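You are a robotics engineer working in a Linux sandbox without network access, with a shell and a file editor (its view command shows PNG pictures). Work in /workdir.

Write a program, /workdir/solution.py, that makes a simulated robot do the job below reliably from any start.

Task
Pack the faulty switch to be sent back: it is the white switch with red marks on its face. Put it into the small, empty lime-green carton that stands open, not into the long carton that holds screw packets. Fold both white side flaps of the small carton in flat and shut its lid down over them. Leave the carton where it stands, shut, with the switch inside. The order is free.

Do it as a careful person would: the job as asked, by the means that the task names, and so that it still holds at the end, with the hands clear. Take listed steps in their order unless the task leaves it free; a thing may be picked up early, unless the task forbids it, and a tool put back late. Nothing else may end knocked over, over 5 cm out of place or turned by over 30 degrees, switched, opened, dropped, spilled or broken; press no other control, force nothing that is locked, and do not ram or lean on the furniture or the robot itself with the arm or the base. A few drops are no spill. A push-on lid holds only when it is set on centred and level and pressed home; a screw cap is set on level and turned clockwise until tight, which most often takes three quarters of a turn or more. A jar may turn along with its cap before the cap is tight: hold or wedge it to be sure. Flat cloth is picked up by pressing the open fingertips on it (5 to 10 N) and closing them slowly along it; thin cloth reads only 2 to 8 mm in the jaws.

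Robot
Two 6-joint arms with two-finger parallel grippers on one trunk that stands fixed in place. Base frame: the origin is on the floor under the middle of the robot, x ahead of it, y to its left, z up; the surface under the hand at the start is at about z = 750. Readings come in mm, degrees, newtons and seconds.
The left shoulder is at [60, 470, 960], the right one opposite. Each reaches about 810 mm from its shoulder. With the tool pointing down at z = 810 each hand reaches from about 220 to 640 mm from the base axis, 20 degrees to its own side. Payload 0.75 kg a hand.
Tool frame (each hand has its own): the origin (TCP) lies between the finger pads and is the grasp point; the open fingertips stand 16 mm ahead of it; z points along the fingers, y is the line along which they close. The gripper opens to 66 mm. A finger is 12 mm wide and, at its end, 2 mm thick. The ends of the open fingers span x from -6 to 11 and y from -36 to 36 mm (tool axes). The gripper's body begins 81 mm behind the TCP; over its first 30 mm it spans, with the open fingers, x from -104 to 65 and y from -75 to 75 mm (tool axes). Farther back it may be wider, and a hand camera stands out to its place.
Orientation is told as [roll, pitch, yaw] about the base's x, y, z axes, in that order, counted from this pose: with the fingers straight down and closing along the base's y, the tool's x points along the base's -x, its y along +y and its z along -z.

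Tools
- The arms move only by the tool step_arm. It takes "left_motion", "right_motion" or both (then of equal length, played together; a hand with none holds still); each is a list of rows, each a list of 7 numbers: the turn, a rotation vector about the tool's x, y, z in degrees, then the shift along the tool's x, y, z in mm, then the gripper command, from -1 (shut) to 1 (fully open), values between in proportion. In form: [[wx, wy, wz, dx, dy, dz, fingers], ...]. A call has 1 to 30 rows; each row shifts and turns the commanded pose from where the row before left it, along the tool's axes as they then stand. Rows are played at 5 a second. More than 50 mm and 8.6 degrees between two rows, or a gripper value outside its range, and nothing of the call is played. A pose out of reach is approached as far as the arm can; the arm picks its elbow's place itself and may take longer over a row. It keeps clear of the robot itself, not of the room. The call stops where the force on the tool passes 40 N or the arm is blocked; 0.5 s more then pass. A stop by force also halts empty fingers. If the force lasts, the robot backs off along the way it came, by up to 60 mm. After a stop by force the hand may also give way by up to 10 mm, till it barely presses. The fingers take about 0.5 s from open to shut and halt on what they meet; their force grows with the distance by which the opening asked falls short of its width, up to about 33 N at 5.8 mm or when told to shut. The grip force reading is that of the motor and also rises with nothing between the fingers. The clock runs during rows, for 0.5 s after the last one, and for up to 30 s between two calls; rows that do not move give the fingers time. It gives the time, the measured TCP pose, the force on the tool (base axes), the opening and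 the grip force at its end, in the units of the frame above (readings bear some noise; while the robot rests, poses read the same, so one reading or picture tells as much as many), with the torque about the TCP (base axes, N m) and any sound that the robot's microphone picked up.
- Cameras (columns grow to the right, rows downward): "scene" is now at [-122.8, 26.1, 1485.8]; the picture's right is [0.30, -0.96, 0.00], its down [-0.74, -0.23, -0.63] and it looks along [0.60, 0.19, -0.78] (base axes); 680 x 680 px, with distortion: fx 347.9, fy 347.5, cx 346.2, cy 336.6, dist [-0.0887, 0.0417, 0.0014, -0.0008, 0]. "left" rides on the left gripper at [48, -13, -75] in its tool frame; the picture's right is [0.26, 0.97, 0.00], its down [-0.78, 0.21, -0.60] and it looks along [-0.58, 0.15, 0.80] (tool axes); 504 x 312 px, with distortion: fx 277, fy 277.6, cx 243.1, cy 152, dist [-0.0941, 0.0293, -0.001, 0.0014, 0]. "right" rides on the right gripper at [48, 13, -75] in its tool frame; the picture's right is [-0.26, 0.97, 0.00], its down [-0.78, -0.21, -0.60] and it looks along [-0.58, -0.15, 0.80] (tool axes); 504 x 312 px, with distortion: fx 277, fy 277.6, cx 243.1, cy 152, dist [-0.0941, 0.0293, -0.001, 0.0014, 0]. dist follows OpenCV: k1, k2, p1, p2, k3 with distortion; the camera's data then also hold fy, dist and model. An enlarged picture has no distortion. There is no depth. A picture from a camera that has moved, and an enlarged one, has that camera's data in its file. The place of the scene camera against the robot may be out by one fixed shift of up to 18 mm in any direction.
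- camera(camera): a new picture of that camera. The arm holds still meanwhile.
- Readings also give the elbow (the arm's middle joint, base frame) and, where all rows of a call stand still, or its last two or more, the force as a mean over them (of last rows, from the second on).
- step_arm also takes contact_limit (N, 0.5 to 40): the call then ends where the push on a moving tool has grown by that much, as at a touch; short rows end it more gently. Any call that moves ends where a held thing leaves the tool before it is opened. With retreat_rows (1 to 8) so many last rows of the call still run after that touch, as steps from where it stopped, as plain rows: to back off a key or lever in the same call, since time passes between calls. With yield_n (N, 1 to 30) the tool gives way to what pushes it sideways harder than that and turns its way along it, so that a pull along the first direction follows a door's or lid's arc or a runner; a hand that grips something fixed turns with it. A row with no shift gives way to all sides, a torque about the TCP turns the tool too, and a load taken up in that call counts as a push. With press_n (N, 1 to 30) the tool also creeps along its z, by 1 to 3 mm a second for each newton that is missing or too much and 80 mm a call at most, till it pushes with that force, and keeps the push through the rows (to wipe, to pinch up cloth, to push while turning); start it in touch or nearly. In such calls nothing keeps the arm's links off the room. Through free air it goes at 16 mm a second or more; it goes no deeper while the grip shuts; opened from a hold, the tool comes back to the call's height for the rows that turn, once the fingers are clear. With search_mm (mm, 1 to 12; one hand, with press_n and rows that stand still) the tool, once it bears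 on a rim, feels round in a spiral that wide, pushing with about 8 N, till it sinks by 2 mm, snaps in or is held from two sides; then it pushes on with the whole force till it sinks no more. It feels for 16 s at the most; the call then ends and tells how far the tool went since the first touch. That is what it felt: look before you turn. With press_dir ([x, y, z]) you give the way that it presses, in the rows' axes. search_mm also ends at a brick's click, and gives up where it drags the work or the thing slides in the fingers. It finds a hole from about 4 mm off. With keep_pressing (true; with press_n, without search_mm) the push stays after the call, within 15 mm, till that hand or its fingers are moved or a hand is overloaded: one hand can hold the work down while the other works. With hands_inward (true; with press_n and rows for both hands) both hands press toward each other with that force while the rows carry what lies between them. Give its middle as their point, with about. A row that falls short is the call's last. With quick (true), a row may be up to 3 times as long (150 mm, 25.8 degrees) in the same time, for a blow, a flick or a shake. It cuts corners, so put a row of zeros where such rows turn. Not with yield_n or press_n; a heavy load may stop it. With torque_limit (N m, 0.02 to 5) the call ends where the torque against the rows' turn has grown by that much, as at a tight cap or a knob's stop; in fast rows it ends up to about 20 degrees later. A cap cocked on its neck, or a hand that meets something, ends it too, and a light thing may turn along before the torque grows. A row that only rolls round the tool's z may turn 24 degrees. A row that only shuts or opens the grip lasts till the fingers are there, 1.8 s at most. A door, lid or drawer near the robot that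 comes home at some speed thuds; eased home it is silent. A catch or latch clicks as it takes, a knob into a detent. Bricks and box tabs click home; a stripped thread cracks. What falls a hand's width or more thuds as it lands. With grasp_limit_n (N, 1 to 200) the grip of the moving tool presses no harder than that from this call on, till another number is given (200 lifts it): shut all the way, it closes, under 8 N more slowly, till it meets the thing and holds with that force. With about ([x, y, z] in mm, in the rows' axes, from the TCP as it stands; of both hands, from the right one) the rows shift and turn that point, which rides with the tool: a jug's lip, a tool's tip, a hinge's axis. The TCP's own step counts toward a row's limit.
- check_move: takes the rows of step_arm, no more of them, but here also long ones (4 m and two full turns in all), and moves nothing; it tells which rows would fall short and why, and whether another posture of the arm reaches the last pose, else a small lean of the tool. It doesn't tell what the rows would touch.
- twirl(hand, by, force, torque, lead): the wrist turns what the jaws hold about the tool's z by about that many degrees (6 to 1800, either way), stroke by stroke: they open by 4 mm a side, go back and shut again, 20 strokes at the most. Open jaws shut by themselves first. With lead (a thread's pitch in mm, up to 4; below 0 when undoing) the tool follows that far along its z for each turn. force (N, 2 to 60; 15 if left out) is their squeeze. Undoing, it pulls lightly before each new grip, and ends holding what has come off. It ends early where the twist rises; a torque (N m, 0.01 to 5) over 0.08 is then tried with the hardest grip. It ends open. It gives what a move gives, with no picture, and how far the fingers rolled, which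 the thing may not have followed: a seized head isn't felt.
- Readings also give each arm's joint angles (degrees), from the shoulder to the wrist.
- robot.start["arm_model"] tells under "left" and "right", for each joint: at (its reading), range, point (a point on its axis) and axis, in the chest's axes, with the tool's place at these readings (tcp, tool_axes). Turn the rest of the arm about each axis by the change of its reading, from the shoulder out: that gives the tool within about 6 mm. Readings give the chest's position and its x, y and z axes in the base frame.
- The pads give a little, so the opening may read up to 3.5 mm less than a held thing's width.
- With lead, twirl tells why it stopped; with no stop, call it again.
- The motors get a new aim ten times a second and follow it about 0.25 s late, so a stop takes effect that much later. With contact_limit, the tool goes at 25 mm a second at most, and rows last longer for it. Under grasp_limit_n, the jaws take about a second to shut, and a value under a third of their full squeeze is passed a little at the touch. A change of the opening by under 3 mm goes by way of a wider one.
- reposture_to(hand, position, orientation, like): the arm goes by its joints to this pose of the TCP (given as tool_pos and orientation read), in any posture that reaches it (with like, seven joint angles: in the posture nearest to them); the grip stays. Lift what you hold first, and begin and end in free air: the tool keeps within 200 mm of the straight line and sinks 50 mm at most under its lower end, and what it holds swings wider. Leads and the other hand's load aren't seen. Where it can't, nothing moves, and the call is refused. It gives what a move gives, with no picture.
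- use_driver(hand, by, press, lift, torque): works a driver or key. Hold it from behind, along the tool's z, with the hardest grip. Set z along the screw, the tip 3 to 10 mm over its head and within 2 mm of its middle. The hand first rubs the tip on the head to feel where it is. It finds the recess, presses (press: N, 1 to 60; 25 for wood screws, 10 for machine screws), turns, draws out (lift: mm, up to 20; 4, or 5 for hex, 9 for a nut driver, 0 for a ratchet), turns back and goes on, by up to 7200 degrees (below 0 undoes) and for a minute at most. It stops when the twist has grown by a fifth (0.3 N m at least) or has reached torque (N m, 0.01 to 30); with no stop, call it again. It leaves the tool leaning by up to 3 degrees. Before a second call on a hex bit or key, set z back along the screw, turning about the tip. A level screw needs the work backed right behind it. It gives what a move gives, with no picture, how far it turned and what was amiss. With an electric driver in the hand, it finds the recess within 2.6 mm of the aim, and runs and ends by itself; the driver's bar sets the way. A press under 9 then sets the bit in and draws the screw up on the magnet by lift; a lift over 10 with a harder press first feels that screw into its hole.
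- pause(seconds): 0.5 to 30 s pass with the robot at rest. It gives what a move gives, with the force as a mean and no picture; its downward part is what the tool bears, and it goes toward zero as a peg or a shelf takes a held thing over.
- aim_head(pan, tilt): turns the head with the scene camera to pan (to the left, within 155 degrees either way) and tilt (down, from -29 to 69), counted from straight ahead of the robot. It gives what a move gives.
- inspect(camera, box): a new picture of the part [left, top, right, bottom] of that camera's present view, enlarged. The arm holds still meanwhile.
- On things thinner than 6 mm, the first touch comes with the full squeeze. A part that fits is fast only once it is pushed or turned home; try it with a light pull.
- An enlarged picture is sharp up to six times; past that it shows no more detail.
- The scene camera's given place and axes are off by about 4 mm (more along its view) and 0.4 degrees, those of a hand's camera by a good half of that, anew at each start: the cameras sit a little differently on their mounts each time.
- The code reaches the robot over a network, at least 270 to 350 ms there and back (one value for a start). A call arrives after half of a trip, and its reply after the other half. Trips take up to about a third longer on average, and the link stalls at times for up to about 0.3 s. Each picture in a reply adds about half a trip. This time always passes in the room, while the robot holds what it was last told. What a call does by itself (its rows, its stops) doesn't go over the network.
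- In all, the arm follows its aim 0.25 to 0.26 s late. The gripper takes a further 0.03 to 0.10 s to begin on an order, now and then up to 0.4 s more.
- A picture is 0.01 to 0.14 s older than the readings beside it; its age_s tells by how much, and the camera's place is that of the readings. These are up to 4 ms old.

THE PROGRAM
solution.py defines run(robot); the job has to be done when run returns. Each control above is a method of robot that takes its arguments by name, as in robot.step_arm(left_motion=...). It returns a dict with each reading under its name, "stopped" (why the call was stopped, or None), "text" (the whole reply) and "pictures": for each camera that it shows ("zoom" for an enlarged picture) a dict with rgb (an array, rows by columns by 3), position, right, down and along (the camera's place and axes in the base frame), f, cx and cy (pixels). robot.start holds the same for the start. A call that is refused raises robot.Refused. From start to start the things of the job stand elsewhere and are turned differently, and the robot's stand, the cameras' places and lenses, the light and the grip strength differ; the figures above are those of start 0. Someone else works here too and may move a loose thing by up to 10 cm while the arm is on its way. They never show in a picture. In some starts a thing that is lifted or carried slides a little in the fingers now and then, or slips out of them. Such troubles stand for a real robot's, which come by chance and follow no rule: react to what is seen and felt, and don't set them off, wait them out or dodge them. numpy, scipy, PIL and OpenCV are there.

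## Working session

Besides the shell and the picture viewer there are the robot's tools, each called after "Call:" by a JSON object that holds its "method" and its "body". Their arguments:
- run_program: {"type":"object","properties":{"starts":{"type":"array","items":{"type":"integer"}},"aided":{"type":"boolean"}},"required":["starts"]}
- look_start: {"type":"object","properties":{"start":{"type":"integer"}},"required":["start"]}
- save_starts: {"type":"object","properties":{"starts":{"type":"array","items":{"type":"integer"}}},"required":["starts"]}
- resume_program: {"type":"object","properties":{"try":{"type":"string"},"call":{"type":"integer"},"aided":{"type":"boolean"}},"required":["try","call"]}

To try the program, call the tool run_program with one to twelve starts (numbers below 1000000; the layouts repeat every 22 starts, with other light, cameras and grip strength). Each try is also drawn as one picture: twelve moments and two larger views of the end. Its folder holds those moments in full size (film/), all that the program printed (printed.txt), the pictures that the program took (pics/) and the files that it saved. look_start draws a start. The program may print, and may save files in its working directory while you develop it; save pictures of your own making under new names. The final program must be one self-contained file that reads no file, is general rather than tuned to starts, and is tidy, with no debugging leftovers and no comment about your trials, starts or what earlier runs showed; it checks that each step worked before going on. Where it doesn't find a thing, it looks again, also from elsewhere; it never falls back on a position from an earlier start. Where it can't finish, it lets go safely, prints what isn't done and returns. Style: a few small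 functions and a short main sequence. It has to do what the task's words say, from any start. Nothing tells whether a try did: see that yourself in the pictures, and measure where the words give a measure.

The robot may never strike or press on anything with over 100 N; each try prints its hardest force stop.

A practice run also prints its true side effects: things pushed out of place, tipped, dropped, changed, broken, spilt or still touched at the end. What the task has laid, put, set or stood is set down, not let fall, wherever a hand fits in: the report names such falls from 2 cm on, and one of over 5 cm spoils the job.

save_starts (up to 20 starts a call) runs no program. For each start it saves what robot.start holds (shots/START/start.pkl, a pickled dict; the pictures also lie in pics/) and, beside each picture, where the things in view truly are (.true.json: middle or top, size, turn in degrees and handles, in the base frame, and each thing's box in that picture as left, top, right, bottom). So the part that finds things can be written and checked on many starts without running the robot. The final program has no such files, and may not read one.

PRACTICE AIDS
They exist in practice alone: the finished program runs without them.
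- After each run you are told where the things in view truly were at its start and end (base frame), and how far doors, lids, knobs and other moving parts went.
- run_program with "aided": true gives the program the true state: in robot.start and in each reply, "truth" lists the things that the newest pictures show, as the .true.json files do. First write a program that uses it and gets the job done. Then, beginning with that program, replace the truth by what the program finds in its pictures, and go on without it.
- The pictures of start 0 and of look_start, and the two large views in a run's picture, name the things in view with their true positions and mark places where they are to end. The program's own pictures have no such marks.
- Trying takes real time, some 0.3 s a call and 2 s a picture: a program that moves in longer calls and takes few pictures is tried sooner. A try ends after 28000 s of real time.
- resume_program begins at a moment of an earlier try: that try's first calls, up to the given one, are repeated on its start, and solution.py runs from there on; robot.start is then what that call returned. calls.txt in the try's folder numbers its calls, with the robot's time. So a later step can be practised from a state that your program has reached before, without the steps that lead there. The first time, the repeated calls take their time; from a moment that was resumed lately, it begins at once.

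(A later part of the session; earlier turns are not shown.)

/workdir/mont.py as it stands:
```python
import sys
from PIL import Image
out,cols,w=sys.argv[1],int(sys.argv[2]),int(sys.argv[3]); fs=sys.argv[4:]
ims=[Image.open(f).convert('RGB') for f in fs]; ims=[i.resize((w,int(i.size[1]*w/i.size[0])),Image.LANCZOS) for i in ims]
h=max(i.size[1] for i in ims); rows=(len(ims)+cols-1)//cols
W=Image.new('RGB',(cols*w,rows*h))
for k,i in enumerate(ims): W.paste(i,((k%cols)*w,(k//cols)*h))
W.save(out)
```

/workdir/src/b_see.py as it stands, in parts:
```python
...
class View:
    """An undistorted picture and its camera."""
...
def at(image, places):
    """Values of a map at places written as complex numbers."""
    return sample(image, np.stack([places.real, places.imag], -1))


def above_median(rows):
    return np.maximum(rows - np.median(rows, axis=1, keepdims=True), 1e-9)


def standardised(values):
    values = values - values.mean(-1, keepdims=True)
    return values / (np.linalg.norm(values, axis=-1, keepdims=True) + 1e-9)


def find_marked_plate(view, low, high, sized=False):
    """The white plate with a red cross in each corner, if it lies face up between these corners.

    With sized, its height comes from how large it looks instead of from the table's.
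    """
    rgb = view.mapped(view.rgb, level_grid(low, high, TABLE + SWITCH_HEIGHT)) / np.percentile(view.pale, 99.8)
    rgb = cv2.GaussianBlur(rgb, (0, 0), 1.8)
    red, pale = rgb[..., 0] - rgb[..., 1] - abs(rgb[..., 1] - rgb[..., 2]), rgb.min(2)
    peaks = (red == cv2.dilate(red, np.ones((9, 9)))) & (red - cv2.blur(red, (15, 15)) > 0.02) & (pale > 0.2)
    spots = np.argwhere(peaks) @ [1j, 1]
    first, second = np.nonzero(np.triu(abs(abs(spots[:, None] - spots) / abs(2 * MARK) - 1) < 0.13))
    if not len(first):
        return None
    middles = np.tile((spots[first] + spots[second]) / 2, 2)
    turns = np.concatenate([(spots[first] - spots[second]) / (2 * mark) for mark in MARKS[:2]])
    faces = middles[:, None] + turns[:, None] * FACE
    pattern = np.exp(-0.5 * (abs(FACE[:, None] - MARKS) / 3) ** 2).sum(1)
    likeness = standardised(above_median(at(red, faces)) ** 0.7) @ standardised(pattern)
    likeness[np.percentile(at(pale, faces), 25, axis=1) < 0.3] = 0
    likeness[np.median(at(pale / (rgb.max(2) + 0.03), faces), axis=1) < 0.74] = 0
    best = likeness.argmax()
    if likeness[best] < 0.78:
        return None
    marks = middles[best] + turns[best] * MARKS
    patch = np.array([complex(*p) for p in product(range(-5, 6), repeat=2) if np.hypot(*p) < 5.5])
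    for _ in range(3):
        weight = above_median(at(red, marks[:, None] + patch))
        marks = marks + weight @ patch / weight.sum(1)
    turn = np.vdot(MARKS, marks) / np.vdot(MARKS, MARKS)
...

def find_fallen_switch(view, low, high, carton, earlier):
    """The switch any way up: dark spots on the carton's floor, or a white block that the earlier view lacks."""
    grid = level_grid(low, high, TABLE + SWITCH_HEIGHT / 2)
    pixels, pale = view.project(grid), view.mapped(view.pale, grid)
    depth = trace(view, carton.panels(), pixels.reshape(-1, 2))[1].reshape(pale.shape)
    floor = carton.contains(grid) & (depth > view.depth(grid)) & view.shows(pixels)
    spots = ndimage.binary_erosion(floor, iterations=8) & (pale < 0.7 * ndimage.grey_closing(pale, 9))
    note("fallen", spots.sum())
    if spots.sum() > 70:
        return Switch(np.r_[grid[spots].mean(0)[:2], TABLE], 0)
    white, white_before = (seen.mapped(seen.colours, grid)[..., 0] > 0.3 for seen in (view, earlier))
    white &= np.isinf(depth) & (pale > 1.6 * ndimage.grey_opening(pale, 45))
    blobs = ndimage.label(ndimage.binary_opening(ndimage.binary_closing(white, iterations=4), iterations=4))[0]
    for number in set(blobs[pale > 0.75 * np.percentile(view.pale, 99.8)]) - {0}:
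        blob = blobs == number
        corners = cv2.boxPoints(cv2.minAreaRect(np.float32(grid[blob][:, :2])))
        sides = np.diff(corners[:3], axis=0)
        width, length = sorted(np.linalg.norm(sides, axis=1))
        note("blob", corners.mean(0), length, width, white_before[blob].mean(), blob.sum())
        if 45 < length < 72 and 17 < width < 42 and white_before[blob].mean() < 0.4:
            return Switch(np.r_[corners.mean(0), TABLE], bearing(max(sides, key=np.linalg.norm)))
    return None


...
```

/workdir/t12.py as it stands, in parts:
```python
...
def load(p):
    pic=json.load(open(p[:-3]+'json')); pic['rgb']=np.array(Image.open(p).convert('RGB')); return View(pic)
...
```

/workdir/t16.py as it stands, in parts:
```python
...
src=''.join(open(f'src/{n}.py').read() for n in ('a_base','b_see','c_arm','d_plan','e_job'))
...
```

Call:
{"method": "run_program", "body": {"starts": [18,7,15,13], "aided": true}}

```text
start 18: the program ran to its end; ended at 305 s after 123 calls; force stops 0; side effects: none; picture: runs/033_start18/film.png
truly, at the start (base frame, mm): red-crossed returned switch middle [273.0, -228.0, 758.0], turned 103.0 degrees; small lime carton middle [338.0, 123.0, 782.0], turned 133.0 degrees; small lime carton left flap middle [414.0, 30.0, 838.0], turned to 130.0 degrees (shut 0.0, open 175.0); small lime carton right flap middle [252.0, 207.0, 838.0], turned to 130.0 degrees (shut 0.0, open 175.0); small lime carton lid middle [260.0, 51.0, 870.0], turned to 130.2 degrees (shut 0.0, open 170.0); blue bottle cap middle [298.0, 310.0, 758.0], turned -90.0 degrees; green card scrap middle [510.0, -16.0, 753.0], its own corners [[481.0, 0.0, 753.0], [516.0, -49.0, 753.0], [539.0, -32.0, 752.0], [504.0, 16.0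, 754.0]], 100% lying open; piano switch rocker middle [273.0, -228.0, 769.0], turned to 0.0 degrees (shut 0.0, open 10.0); clear wrapper middle [534.0, -125.0, 754.0], its own corners [[563.0, -182.0, 752.0], [580.0, -83.0, 752.0], [510.0, -67.0, 755.0], [485.0, -164.0, 752.0]], 98% lying open; clear wrapper middle [549.0, 264.0, 756.0], its own corners [[491.0, 238.0, 756.0], [597.0, 223.0, 753.0], [607.0, 289.0, 760.0], [502.0, 307.0, 753.0]], 100% lying open; clear wrapper middle [554.0, 166.0, 755.0], its own corners [[495.0, 186.0, 753.0], [565.0, 104.0, 753.0], [614.0, 150.0, 755.0], [546.0, 227.0, 757.0]], 98% lying open; clear wrapper middle [598.0, 61.0, 755.0], its own corners [[552.0, 36.0, 752.0], [626.0, 18.0, 764.0], [645.0, 82.0, 752.0], [567.0, 105.0, 754.0]], 95% lying open; clear wrapper middle [583.0, 360.0, 757.0], its own corners [[529.0, 375.0, 755.0], [583.0, 305.0, 755.0], [638.0, 345.0, 762.0], [585.0, 415.0, 758.0]], 100% lying open; piano switch rocker middle [659.0, -16.0, 771.0], turned to 0.0 degrees (shut 0.0, open 10.0); wrapped piano switch middle [659.0, -16.0, 761.0], turned -35.0 degrees; small brown card middle [635.0, 350.0, 753.0], its own corners [[488.0, 246.0, 753.0], [788.0, 255.0, 752.0], [781.0, 455.0, 752.0], [482.0, 446.0, 752.0]], 100% lying open
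truly, at the end (base frame, mm): red-crossed returned switch middle [357.0, 134.0, 760.0], turned 43.0 degrees; small lime carton middle [339.0, 121.0, 782.0], turned 133.0 degrees; small lime carton left flap middle [415.0, 28.0, 838.0], turned to 130.1 degrees (shut 0.0, open 175.0); small lime carton right flap middle [253.0, 205.0, 838.0], turned to 130.1 degrees (shut 0.0, open 175.0); small lime carton lid middle [261.0, 49.0, 870.0], turned to 130.3 degrees (shut 0.0, open 170.0); blanking plate middle [454.0, -526.0, 768.0], turned 180.0 degrees; spare phone middle [314.0, -568.0, 755.0], turned -82.0 degrees; blanking plate middle [518.0, -515.0, 782.0], turned -97.0 degrees; blanking plate middle [503.0, -523.0, 766.0], turned 37.0 degrees; blue bottle cap middle [298.0, 310.0, 758.0], turned -90.0 degrees; blanking plate middle [505.0, -550.0, 765.0], turned -180.0 degrees; earbud case lid middle [399.0, -668.0, 774.0], turned to -0.0 degrees (shut 0.0, open 100.0); green bottle cap middle [491.0, -588.0, 762.0], turned -90.0 degrees; earbud case middle [399.0, -667.0, 760.0], turned -42.0 degrees; blanking plate middle [542.0, -511.0, 764.0], turned -97.0 degrees; fennel sachet middle [504.0, -589.0, 754.0], its own corners [[464.0, -554.0, 754.0], [464.0, -624.0, 754.0], [545.0, -624.0, 754.0], [545.0, -554.0, 754.0]], 100% lying open
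truly, parts that move: small lime carton left flap turns from 0 (shut) to 175 (open) degrees: 130 at the start, 130 to 130.1 on the way, 130.1 at the end; small lime carton right flap turns from 0 (shut) to 175 (open) degrees: 130 at the start, 130 to 130.1 on the way, 130.1 at the end; small lime carton lid turns from 0 (shut) to 170 (open) degrees: 130.2 at the start, 130.2 to 130.3 on the way, 130.3 at the end; piano switch rocker turns from 0 (shut) to 10 (open) degrees: 0 at the start, 0 to 0 on the way, 0 at the end; piano switch rocker turns from 0 (shut) to 10 (open) degrees: 0 at the start, 0 to 0 on the way, 0 at the end; earbud case lid turns from 0 (shut) to 100 (open) degrees: -0 at the start, -0 to -0 on the way, -0 at the end; piano switch rocker turns from 0 (shut) to 10 (open) degrees: 0 at the start, 0 to 0 on the way, 0 at the end; piano switch rocker turns from 0 (shut) to 10 (open) degrees: 0 at the start, 0 to 0 on the way, 0 at the end
Setback: practice drop
True

start 7: the program ran to its end; ended at 202 s after 85 calls; force stops 0; side effects: none; picture: runs/033_start7/film.png
truly, at the start (base frame, mm): red-crossed returned switch middle [401.0, -210.0, 758.0], turned -37.0 degrees; small lime carton middle [331.0, -34.0, 782.0], turned 32.0 degrees; small lime carton left flap middle [225.0, -91.0, 838.0], turned to 130.0 degrees (shut 0.0, open 175.0); small lime carton right flap middle [430.0, 35.0, 838.0], turned to 130.0 degrees (shut 0.0, open 175.0); small lime carton lid middle [275.0, 57.0, 870.0], turned to 130.2 degrees (shut 0.0, open 170.0); blue bottle cap middle [345.0, 177.0, 758.0], turned -90.0 degrees; piano switch rocker middle [401.0, -210.0, 769.0], turned to 0.0 degrees (shut 0.0, open 10.0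)
truly, at the end (base frame, mm): red-crossed returned switch middle [331.0, -40.0, 760.0], turned -58.0 degrees; small lime carton middle [333.0, -32.0, 782.0], turned 32.0 degrees; small lime carton left flap middle [227.0, -89.0, 838.0], turned to 130.1 degrees (shut 0.0, open 175.0); small lime carton right flap middle [431.0, 37.0, 838.0], turned to 130.1 degrees (shut 0.0, open 175.0); small lime carton lid middle [277.0, 59.0, 870.0], turned to 130.3 degrees (shut 0.0, open 170.0); blanking plate middle [454.0, -476.0, 768.0], turned 180.0 degrees; spare phone middle [314.0, -518.0, 755.0], turned -82.0 degrees; earbud case lid middle [399.0, -618.0, 774.0], turned to -0.0 degrees (shut 0.0, open 100.0); blanking plate middle [518.0, -465.0, 782.0], turned -97.0 degrees; earbud case middle [399.0, -617.0, 760.0], turned -42.0 degrees; green bottle cap middle [491.0, -538.0, 762.0], turned -90.0 degrees; blanking plate middle [503.0, -473.0, 766.0], turned 37.0 degrees; blanking plate middle [505.0, -500.0, 765.0], turned -180.0 degrees; fennel sachet middle [505.0, -539.0, 754.0], its own corners [[464.0, -504.0, 754.0], [464.0, -574.0, 754.0], [545.0, -574.0, 754.0], [545.0, -504.0, 754.0]], 100% lying open; blanking plate middle [542.0, -461.0, 764.0], turned -97.0 degrees; blanking plate middle [576.0, -489.0, 774.0], turned 152.0 degrees
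truly, parts that move: small lime carton left flap turns from 0 (shut) to 175 (open) degrees: 130 at the start, 130 to 130.1 on the way, 130.1 at the end; small lime carton right flap turns from 0 (shut) to 175 (open) degrees: 130 at the start, 130 to 130.1 on the way, 130.1 at the end; small lime carton lid turns from 0 (shut) to 170 (open) degrees: 130.2 at the start, 130.2 to 130.3 on the way, 130.3 at the end; piano switch rocker turns from 0 (shut) to 10 (open) degrees: 0 at the start, 0 to 0 on the way, 0 at the end; earbud case lid turns from 0 (shut) to 100 (open) degrees: -0 at the start, -0 to -0 on the way, -0 at the end; piano switch rocker turns from 0 (shut) to 10 (open) degrees: 0 at the start, 0 to 0 on the way, -0 at the end; piano switch rocker turns from 0 (shut) to 10 (open) degrees: 0 at the start, 0 to 0 on the way, 0 at the end; piano switch rocker turns from 0 (shut) to 10 (open) degrees: -0 at the start, -0 to -0 on the way, -0 at the end
Setback: practice drop
True

start 15: the program ran to its end; ended at 260 s after 104 calls; force stops 0; side effects: none; picture: runs/033_start15/film.png
truly, at the start (base frame, mm): red-crossed returned switch middle [387.0, -189.0, 758.0], turned -110.0 degrees; small lime carton middle [322.0, 18.0, 782.0], turned 64.0 degrees; small lime carton left flap middle [263.0, -87.0, 838.0], turned to 130.0 degrees (shut 0.0, open 175.0); small lime carton right flap middle [369.0, 129.0, 838.0], turned to 130.0 degrees (shut 0.0, open 175.0); small lime carton lid middle [226.0, 65.0, 870.0], turned to 130.2 degrees (shut 0.0, open 170.0); piano switch rocker middle [387.0, -189.0, 769.0], turned to 0.0 degrees (shut 0.0, open 10.0); clear wrapper middle [534.0, -125.0, 754.0], its own corners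 [[563.0, -182.0, 752.0], [580.0, -83.0, 752.0], [510.0, -67.0, 755.0], [485.0, -164.0, 752.0]], 98% lying open; green card scrap middle [510.0, -16.0, 753.0], its own corners [[481.0, 0.0, 753.0], [516.0, -49.0, 753.0], [539.0, -32.0, 752.0], [504.0, 16.0, 754.0]], 100% lying open; wrapped screw packet middle [616.0, -276.0, 757.0], its own corners [[634.0, -292.0, 757.0], [625.0, -254.0, 756.0], [597.0, -261.0, 757.0], [607.0, -298.0, 757.0]], 100% lying open; wrapped screw packet middle [648.0, -196.0, 757.0], its own corners [[642.0, -173.0, 756.0], [628.0, -208.0, 756.0], [655.0, -219.0, 757.0], [668.0, -183.0, 757.0]], 100% lying open; piano switch rocker middle [667.0, -146.0, 771.0], turned to 0.0 degrees (shut 0.0, open 10.0); blue bottle cap middle [345.0, 396.0, 758.0], turned -90.0 degrees; clear switch sleeve middle [660.0, -165.0, 761.0], its own corners [[660.0, -102.0, 762.0], [620.0, -215.0, 759.0], [658.0, -229.0, 759.0], [700.0, -116.0, 762.0]], 84% lying open; clear switch sleeve middle [624.0, -308.0, 761.0], its own corners [[660.0, -359.0, 762.0], [628.0, -244.0, 759.0], [589.0, -254.0, 759.0], [619.0, -371.0, 762.0]], 83% lying open; wrapped piano switch middle [667.0, -146.0, 761.0], turned -110.0 degrees; piano switch rocker middle [629.0, -327.0, 771.0], turned to 0.0 degrees (shut 0.0, open 10.0)
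truly, at the end (base frame, mm): red-crossed returned switch middle [318.0, 21.0, 760.0], turned 154.0 degrees; small lime carton middle [320.0, 22.0, 782.0], turned 63.0 degrees; small lime carton left flap middle [260.0, -83.0, 838.0], turned to 130.1 degrees (shut 0.0, open 175.0); small lime carton right flap middle [368.0, 132.0, 838.0], turned to 130.1 degrees (shut 0.0, open 175.0); small lime carton lid middle [225.0, 69.0, 870.0], turned to 130.3 degrees (shut 0.0, open 170.0); blue bottle cap middle [345.0, 396.0, 758.0], turned -90.0 degrees; blanking plate middle [454.0, -526.0, 768.0], turned 180.0 degrees; spare phone middle [314.0, -568.0, 755.0], turned -82.0 degrees; blanking plate middle [518.0, -515.0, 782.0], turned -97.0 degrees; blanking plate middle [503.0, -523.0, 766.0], turned 37.0 degrees; blanking plate middle [505.0, -550.0, 765.0], turned -180.0 degrees; earbud case lid middle [399.0, -668.0, 774.0], turned to -0.0 degrees (shut 0.0, open 100.0); green bottle cap middle [491.0, -588.0, 762.0], turned -90.0 degrees; blanking plate middle [542.0, -511.0, 764.0], turned -97.0 degrees; earbud case middle [399.0, -667.0, 760.0], turned -42.0 degrees; fennel sachet middle [504.0, -589.0, 754.0], its own corners [[464.0, -554.0, 754.0], [464.0, -624.0, 754.0], [545.0, -624.0, 754.0], [545.0, -554.0, 754.0]], 100% lying open
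truly, parts that move: small lime carton left flap turns from 0 (shut) to 175 (open) degrees: 130 at the start, 130 to 130.1 on the way, 130.1 at the end; small lime carton right flap turns from 0 (shut) to 175 (open) degrees: 130 at the start, 130 to 130.1 on the way, 130.1 at the end; small lime carton lid turns from 0 (shut) to 170 (open) degrees: 130.2 at the start, 130.2 to 130.3 on the way, 130.3 at the end; piano switch rocker turns from 0 (shut) to 10 (open) degrees: 0 at the start, 0 to 0 on the way, 0 at the end; piano switch rocker turns from 0 (shut) to 10 (open) degrees: 0 at the start, 0 to 0 on the way, 0 at the end; piano switch rocker turns from 0 (shut) to 10 (open) degrees: 0 at the start, 0 to 0 on the way, 0 at the end; earbud case lid turns from 0 (shut) to 100 (open) degrees: -0 at the start, -0 to -0 on the way, -0 at the end; piano switch rocker turns from 0 (shut) to 10 (open) degrees: 0 at the start, 0 to 0 on the way, -0 at the end
Setback: practice drop
True

start 13: the program ran to its end; ended at 193 s after 93 calls; force stops 2, the hardest at 40 N; side effects: none; picture: runs/033_start13/film.png
truly, at the start (base frame, mm): red-crossed returned switch middle [455.0, -357.0, 758.0], turned 29.0 degrees; small lime carton middle [437.0, -191.0, 784.0], turned 67.0 degrees; small lime carton left flap middle [383.0, -299.0, 839.0], turned to 130.2 degrees (shut 0.0, open 175.0); small lime carton right flap middle [476.0, -77.0, 839.0], turned to 130.0 degrees (shut 0.0, open 175.0); small lime carton lid middle [337.0, -149.0, 869.0], turned to 130.4 degrees (shut 0.0, open 170.0); piano switch rocker middle [455.0, -357.0, 769.0], turned to 0.0 degrees (shut 0.0, open 10.0); spare phone middle [364.0, -518.0, 755.0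], turned -82.0 degrees; blue bottle cap middle [395.0, 183.0, 758.0], turned -90.0 degrees; blanking plate middle [504.0, -476.0, 768.0], turned 180.0 degrees; green card scrap middle [560.0, 34.0, 753.0], its own corners [[531.0, 50.0, 753.0], [566.0, 2.0, 753.0], [589.0, 18.0, 752.0], [554.0, 66.0, 754.0]], 100% lying open; blanking plate middle [568.0, -465.0, 782.0], turned -97.0 degrees; blanking plate middle [553.0, -473.0, 766.0], turned 37.0 degrees; earbud case lid middle [449.0, -618.0, 774.0], turned to -0.0 degrees (shut 0.0, open 100.0); blanking plate middle [556.0, -500.0, 765.0], turned -180.0 degrees; clear wrapper middle [584.0, -75.0, 754.0], its own corners [[613.0, -132.0, 752.0], [630.0, -33.0, 752.0], [560.0, -17.0, 755.0], [535.0, -113.0, 752.0]], 98% lying open; green bottle cap middle [541.0, -538.0, 762.0], turned -90.0 degrees
truly, at the end (base frame, mm): red-crossed returned switch middle [455.0, -357.0, 758.0], turned 29.0 degrees; small lime carton middle [437.0, -191.0, 784.0], turned 67.0 degrees; small lime carton left flap middle [383.0, -299.0, 839.0], turned to 130.2 degrees (shut 0.0, open 175.0); small lime carton right flap middle [476.0, -77.0, 839.0], turned to 130.0 degrees (shut 0.0, open 175.0); small lime carton lid middle [337.0, -149.0, 869.0], turned to 130.4 degrees (shut 0.0, open 170.0); spare phone middle [364.0, -518.0, 755.0], turned -82.0 degrees; blanking plate middle [504.0, -476.0, 768.0], turned 180.0 degrees; piano switch rocker middle [455.0, -357.0, 769.0], turned to 0.0 degrees (shut 0.0, open 10.0); earbud case lid middle [449.0, -618.0, 774.0], turned to -0.0 degrees (shut 0.0, open 100.0); earbud case middle [449.0, -616.0, 760.0], turned -42.0 degrees; blanking plate middle [568.0, -465.0, 782.0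], turned -97.0 degrees; blanking plate middle [553.0, -473.0, 766.0], turned 37.0 degrees; green bottle cap middle [541.0, -538.0, 762.0], turned -90.0 degrees; blanking plate middle [556.0, -500.0, 765.0], turned -180.0 degrees; fennel sachet middle [555.0, -539.0, 754.0], its own corners [[514.0, -504.0, 754.0], [514.0, -574.0, 754.0], [595.0, -574.0, 754.0], [595.0, -504.0, 754.0]], 100% lying open; blanking plate middle [592.0, -461.0, 764.0], turned -96.0 degrees
truly, parts that move: small lime carton left flap turns from 0 (shut) to 175 (open) degrees: 130.2 at the start, 130.2 to 130.2 on the way, 130.2 at the end; small lime carton right flap turns from 0 (shut) to 175 (open) degrees: 130 at the start, 130 to 130 on the way, 130 at the end; small lime carton lid turns from 0 (shut) to 170 (open) degrees: 130.4 at the start, 130.4 to 130.4 on the way, 130.4 at the end; piano switch rocker turns from 0 (shut) to 10 (open) degrees: 0 at the start, 0 to 0 on the way, 0 at the end; earbud case lid turns from 0 (shut) to 100 (open) degrees: -0 at the start, -0 to -0 on the way, -0 at the end; piano switch rocker turns from 0 (shut) to 10 (open) degrees: 0 at the start, 0 to 0 on the way, 0 at the end; piano switch rocker turns from 0 (shut) to 10 (open) degrees: 0 at the start, 0 to 0 on the way, 0 at the end; piano switch rocker turns from 0 (shut) to 10 (open) degrees: 0 at the start, 0 to 0 on the way, 0 at the end
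Setback: the switch is no longer where it was
Setback: the switch is no longer where it was
Setback: the right arm was stopped in row 1 (right hand): the force on the tool passed its limit at 40 N (the readings are from after the stop); the commanded pose is now the measured one
Setback: the right arm was stopped in row 1 (right hand): the force on the tool passed its limit at 40 N (the readings are from after the stop); the commanded pose is now the measured one
False
```

```bash
cd /workdir && grep -c "^drag (" runs/033_start{18,7,15}/log.txt; grep -v "^fit" runs/033_start13/log.txt | grep -v "^play.*\(park\|sight\|rise\)" | sed 's/T \[.*sw/sw/; s/np.float64//g; s/array//g; s/  */ /g; s/ sw .*//' | cut -c1-150 | head -62
```

```text
runs/033_start18/log.txt:0
runs/033_start7/log.txt:0
runs/033_start15/log.txt:1
sight right [-1.1 4.6 4.2] [-0. -0.8 -0.2]
sight right [-0.3 5. 5.6] [ 0.7 -0.9 -0.2]
sight right [-1.5 8.5 11. ] [ 0.8 -0.5 -0.4]
sight left [-7.9 -6.4 6.4] [ 0.5 -1.1 -1.5]
sight left [-5. -5. 5.3] [ 0.3 -1.2 -1.4]
sight left [-4.4 -4.1 3.5] [ 0.6 -1.3 -1.4]
spot None
spot None
spot None
spot None
play r 57.5 travel<survey [ 500 -342 970 0 0 16] err [ 1.4 -0.2 0.3] Fz -6.4 gap 66.0
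spot None
play r 60.2 travel<survey [ 560 -218 970 2 1 26] err [ 0.6 1.4 -0.4] Fz -6.9 gap 66.0
spot None
play r 63.8 travel<survey [ 363 -392 974 1 1 14] err [-1. 2.8 4.1] Fz 3.0 gap 66.0
spot [ 447.8 -349.8 750. ] -150.8
play r 65.6 travel<survey [ 377 -370 971 0 0 17] err [-4.4 0.1 0.8] Fz -5.8 gap 66.0
spot [ 447.9 -350.7 750. ] -151.0
routes ((171.4), 'right', ([ 443., -352., 754., 23., 27., 37.]), ([ 441., -165., 762., 2., 20., 68.]))
play r 75.7 travel<line_up [ 400 -397 815 23 27 37] err [0.8 1.2 1.8] Fz 5.1 gap 46.0
spot None
trouble the switch is no longer where it was
spot None
spot None
spot None
spot None
play r 87.9 travel<survey [ 501 -343 970 0 0 17] err [ 2.3 -1.1 0.2] Fz -5.7 gap 66.0
spot None
play r 90.5 travel<survey [ 559 -218 970 3 2 27] err [-0. 1.7 -0.3] Fz -7.7 gap 66.0
spot None
play r 94.0 travel<survey [ 364 -396 970 0 0 14] err [ 0.4 -1.1 -0.3] Fz 2.0 gap 66.0
spot [ 448.4 -349.7 750. ] -151.3
play r 96.0 travel<survey [ 380 -370 971 0 0 17] err [-2. 0. 1.5] Fz -5.0 gap 66.0
spot [ 448.3 -351.1 750. ] -150.8
routes ((201.2), 'right', ([ 443., -353., 754., 23., 28., 37.]), ([ 441., -165., 762., 2., 20., 68.]))
play r 108.6 travel<line_up [ 401 -398 813 23 27 37] err [ 1.5 1.3 -0. ] Fz 5.8 gap 46.0
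spot None
trouble the switch is no longer where it was
spot None
spot None
spot None
spot None
play r 120.9 travel<survey [ 501 -339 970 0 0 17] err [2. 2.9 0.3] Fz -4.6 gap 66.0
spot None
play r 123.7 travel<survey [ 563 -219 968 3 1 26] err [ 4.1 0.6 -1.5] Fz -7.8 gap 66.0
spot None
play r 127.2 travel<survey [ 365 -396 970 0 0 14] err [ 1.3 -1.5 -0.1] Fz 1.8 gap 66.0
spot [ 448.3 -349.7 750. ] -150.8
play r 129.1 travel<survey [ 377 -371 972 0 0 17] err [-4.6 -0.8 1.9] Fz -5.8 gap 66.0
spot [ 447.9 -350.8 750. ] -150.7
routes ((231.2), 'right', ([ 443., -353., 754., 23., 28., 37.]), ([ 441., -165., 762., 2., 20., 68.]))
play r 142.8 travel<line_up [ 398 -400 814 23 27 37] err [-1.1 -1.4 1.3] Fz 5.3 gap 46.0
spot None
play r 146.0 pick_up<pack_switch [ 436 -361 769 23 27 37] err [-0.4 0.1 0.5] Fz 6.7 gap 46.0
play r 147.4 play<press [ 440 -358 766 23 27 36] err Fz 6.6 gap 46.4 stopped in row 1 (right hand): the force on the tool passed its limit at 40 N (th
trouble the right arm was stopped in row 1 (right hand): the force on the tool passed its limit at 40 N (the readings are from after the stop); the co
spot None
spot None
spot None
spot None
play r 159.8 travel<survey [ 501 -342 971 0 0 17] err [1.4 0.2 1.5] Fz -3.5 gap 66.0
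spot None
```

```bash
cd /workdir && grep -B3 -A2 "^play.*stopped" runs/033_start13/log.txt | sed 's/  */ /g; s/stopped in row.*measured one/STOP/' | cut -c1-190; grep -l "^fit" runs/*/log.txt | while read f; do n=${f#*start}; n=${n%/*}; if [ $((n%22)) = 13 ]; then echo $f; grep "^routes" $f | sed 's/np.float64//g; s/array//g; s/  */ /g' | cut -c1-150; fi; done; ls runs/033_start13/pics | grep right.png | tr '\n' ' '
```

```text
play r 142.8 travel<line_up [ 398 -400 814 23 27 37] err [-1.1 -1.4 1.3] Fz 5.3 gap 46.0 T [437 -191 784] 67 1 [130.2 130 130.4] sw [455 -357 758] 29 0
spot None
play r 146.0 pick_up<pack_switch [ 436 -361 769 23 27 37] err [-0.4 0.1 0.5] Fz 6.7 gap 46.0 T [437 -191 784] 67 1 [130.2 130 130.4] sw [455 -357 758] 29 0
play r 147.4 play<press [ 440 -358 766 23 27 36] err Fz 6.6 gap 46.4 STOP T [437 -191 784] 67 1 [130.2 130 130.4] sw [455 -357 758] 29 0
trouble the right arm was STOP
play r 150.8 rise<travel [ 343 -469 971 24 27 37] err [-1.7 -0.1 1. ] Fz -10.1 gap 45.2 T [437 -191 784] 67 1 [130.2 130 130.4] sw [455 -357 758] 29 0
--
play r 182.4 travel<line_up [ 401 -399 813 24 27 37] err [ 2.4 -0.1 0.2] Fz 5.0 gap 46.0 T [437 -191 784] 67 1 [130.2 130 130.4] sw [455 -357 758] 29 0
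spot None
play r 185.3 pick_up<pack_switch [ 437 -362 771 24 28 37] err [ 0.7 -0.8 1.6] Fz 6.6 gap 46.0 T [437 -191 784] 67 1 [130.2 130 130.4] sw [455 -357 758] 29 0
play r 186.8 play<press [ 442 -358 766 24 27 36] err Fz 6.4 gap 46.4 STOP T [437 -191 784] 67 1 [130.2 130 130.4] sw [455 -357 758] 29 0
trouble the right arm was STOP
play r 190.3 rise<travel [ 345 -471 969 24 27 36] err [-0.1 -1.7 -0.7] Fz -9.5 gap 46.0 T [437 -191 784] 67 1 [130.2 130 130.4] sw [455 -357 758] 29 0
runs/012_start35/log.txt
routes
routes ((86.5), 'right', ([ 456., -358., 754., 9., 5., 29.]), ([ 468., -143., 756., 1., 10., 67.]))
runs/023_start101/log.txt
routes
routes ((91.6), 'right', ([ 449., -362., 754., 13., 7., 29.]), ([ 457., -149., 758., 1., 10., 68.]))
runs/026_start123/log.txt
routes
routes ((92.1), 'right', ([ 461., -369., 754., 13., 7., 29.]), ([ 468., -154., 758., 1., 10., 67.]))
runs/033_start13/log.txt
routes ((171.4), 'right', ([ 443., -352., 754., 23., 27., 37.]), ([ 441., -165., 762., 2., 20., 68.]))
routes ((201.2), 'right', ([ 443., -353., 754., 23., 28., 37.]), ([ 441., -165., 762., 2., 20., 68.]))
routes ((231.2), 'right', ([ 443., -353., 754., 23., 28., 37.]), ([ 441., -165., 762., 2., 20., 68.]))
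routes ((261.9), 'right', ([ 443., -353., 754., 23., 27., 37.]), ([ 442., -165., 762., 2., 20., 68.]))
000_right.png 009_right.png 012_right.png 015_right.png 036_right.png 038_right.png 041_right.png 043_right.png 046_right.png 057_right.png 059_right.png 062_right.png 064_right.png 067_right.png 078_right.png 080_right.png 082_right.png 085_right.png 088_right.png 101_right.png 103_right.png 105_right.png 107_right.png 112_right.png 
```

View /workdir/runs/033_start13/film.png

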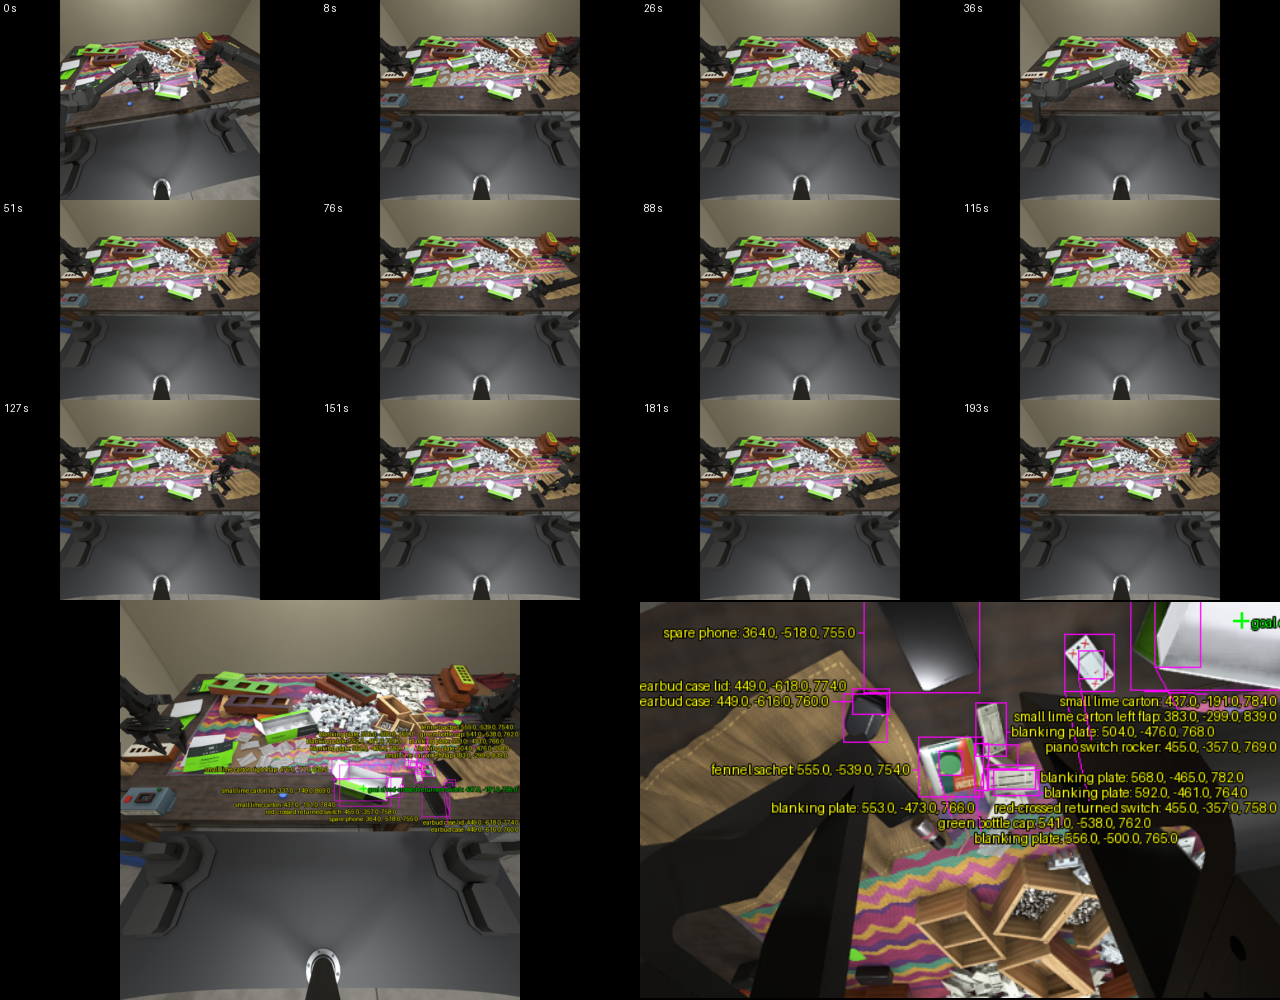

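```bash
cd /workdir && python3 mont.py /tmp/m.png 2 450 runs/033_start13/pics/046_right.png runs/033_start13/pics/043_right.png; grep -h "^routes (\|^spot\|^trouble" runs/033_start{18,7}/log.txt | sed 's/np.float64//g; s/array//g; s/  */ /g' | cut -c1-110
```

```text
spot [ 280.5 -226.5 750. ] -76.9
spot [ 280.4 -226.6 750. ] -76.9
routes ((236.1), 'right', ([ 279., -226., 754., -5., 4., -77.]), ([ 280., -100., 757., -5., 19., 0.]))
spot [ 278.3 -224.5 751.7] -76.3
spot [ 278.5 -223.6 751.7] -76.2
trouble practice drop
spot [339.5 -48.3 750. ] -19.3
spot [339.4 -48.4 750. ] 160.7
routes ((416.2), 'right', ([344., -50., 754., -29., 20., -27.]), ([ 280., -100., 760., -26., 15., 0.]))
spot [334.2 -50.6 750.7] -18.0
spot [335.3 -48.8 750.6] 162.0
spot [ 271.4 -103.4 750. ] -179.8
routes ((99.3), 'left', ([ 286., -104., 754., 15., -4., 0.]), ([ 348., 126., 757., -8., -6., -138.])) ((266.0)
spot [280.8 -96.7 753.6] -0.5
spot [280.2 -96.8 753.7] -0.5
spot [358.6 131.9 750. ] -137.3
spot [ 399.8 -204.3 750. ] -37.6
spot [ 399.6 -204.4 750. ] -37.7
routes ((29.4), 'right', ([ 400., -204., 754., 0., 0., -38.]), ([332., -28., 755., 0., 0., -59.]))
spot [ 396.5 -195.8 750.9] -37.9
spot [ 396.5 -195.7 751.3] -37.9
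trouble practice drop
spot [436. -90.1 750. ] -150.3
spot [435.9 -90.1 750. ] -150.3
routes ((155.2), 'right', ([435., -88., 754., -6., 10., 30.]), ([332., -28., 755., 0., 0., -59.]))
spot [430.8 -82.4 752.4] -149.9
spot [431.1 -82.9 752.1] -149.9
spot [330. -29.8 750. ] -58.7
```

View /tmp/m.png

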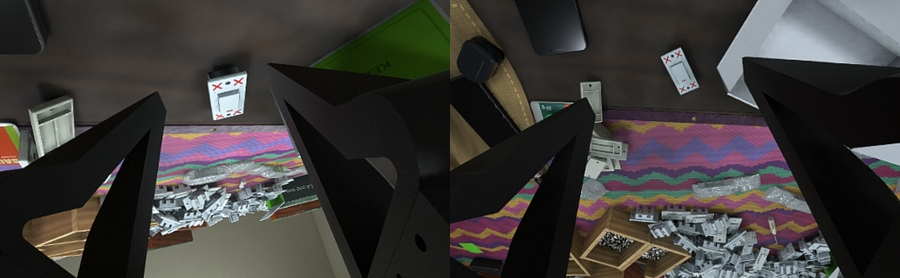

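```bash
cd /workdir && cat > t48.py <<'EOF'
import sys
sys.argv[1:]=['[]']
from t22 import *
from PIL import Image
np.set_printoptions(precision=2)
import inspect
code=src[src.index('def find_marked_plate'):src.index('def find_fallen_switch')]
code=code.replace("    if not len(first):","    cv2.imwrite('/tmp/map.png',cv2.resize((rgb[...,::-1]*255).clip(0,255).astype(np.uint8),None,fx=2,fy=2));print(len(spots),len(first))\n    if not len(first):").replace("    best = likeness.argmax()","    best = likeness.argmax(); raw=standardised(above_median(at(red, faces)) ** 0.7) @ standardised(pattern); i=raw.argmax(); print(likeness[best],raw[i],abs(turns[i]),middles[i],np.percentile(at(pale, faces), 25, axis=1)[i],np.median(at(pale / (rgb.max(2) + 0.03), faces), axis=1)[i])")
exec(code)
for n in ('046',):
    pic=json.load(open(f'runs/033_start13/pics/{n}_right.json')); pic['rgb']=np.array(Image.open(f'runs/033_start13/pics/{n}_right.png').convert('RGB'))
    for dz in (-6,0,10,5.6):
        v=View(pic); v.position+=[-1,5,dz]; f=np.array([448,-351,750.])
        print(dz,v.position,find_marked_plate(v,f-90,f+90,True))
EOF
python3 t48.py
```

```text
20 26
0.9272385379135786 0.9272385379135786 0.9842143064886744 (98+91.5j) 0.8047946 0.85881394
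-6 [ 326.4 -449.6  853.8] Switch(foot=array([ 454.  , -351.03,  751.59]), yaw=np.float64(-150.73738095838502))
21 36
0.9299401632141449 0.9299401632141449 1.0706840157830102 (107+98j) 0.8105813 0.8596582
0 [ 326.4 -449.6  859.8] Switch(foot=array([ 454.35, -350.75,  757.31]), yaw=np.float64(-150.71893105122336))
11 7
0.7365517319066303 0.7365517319066303 1.0113899588486175 (121+105j) 0.8141573 0.859075
10 [ 326.4 -449.6  869.8] None
19 33
0.7572854193935609 0.7572854193935609 0.9817473190447356 (114.5+100.5j) 0.8164761 0.85894
5.6 [ 326.4 -449.6  865.4] None
```

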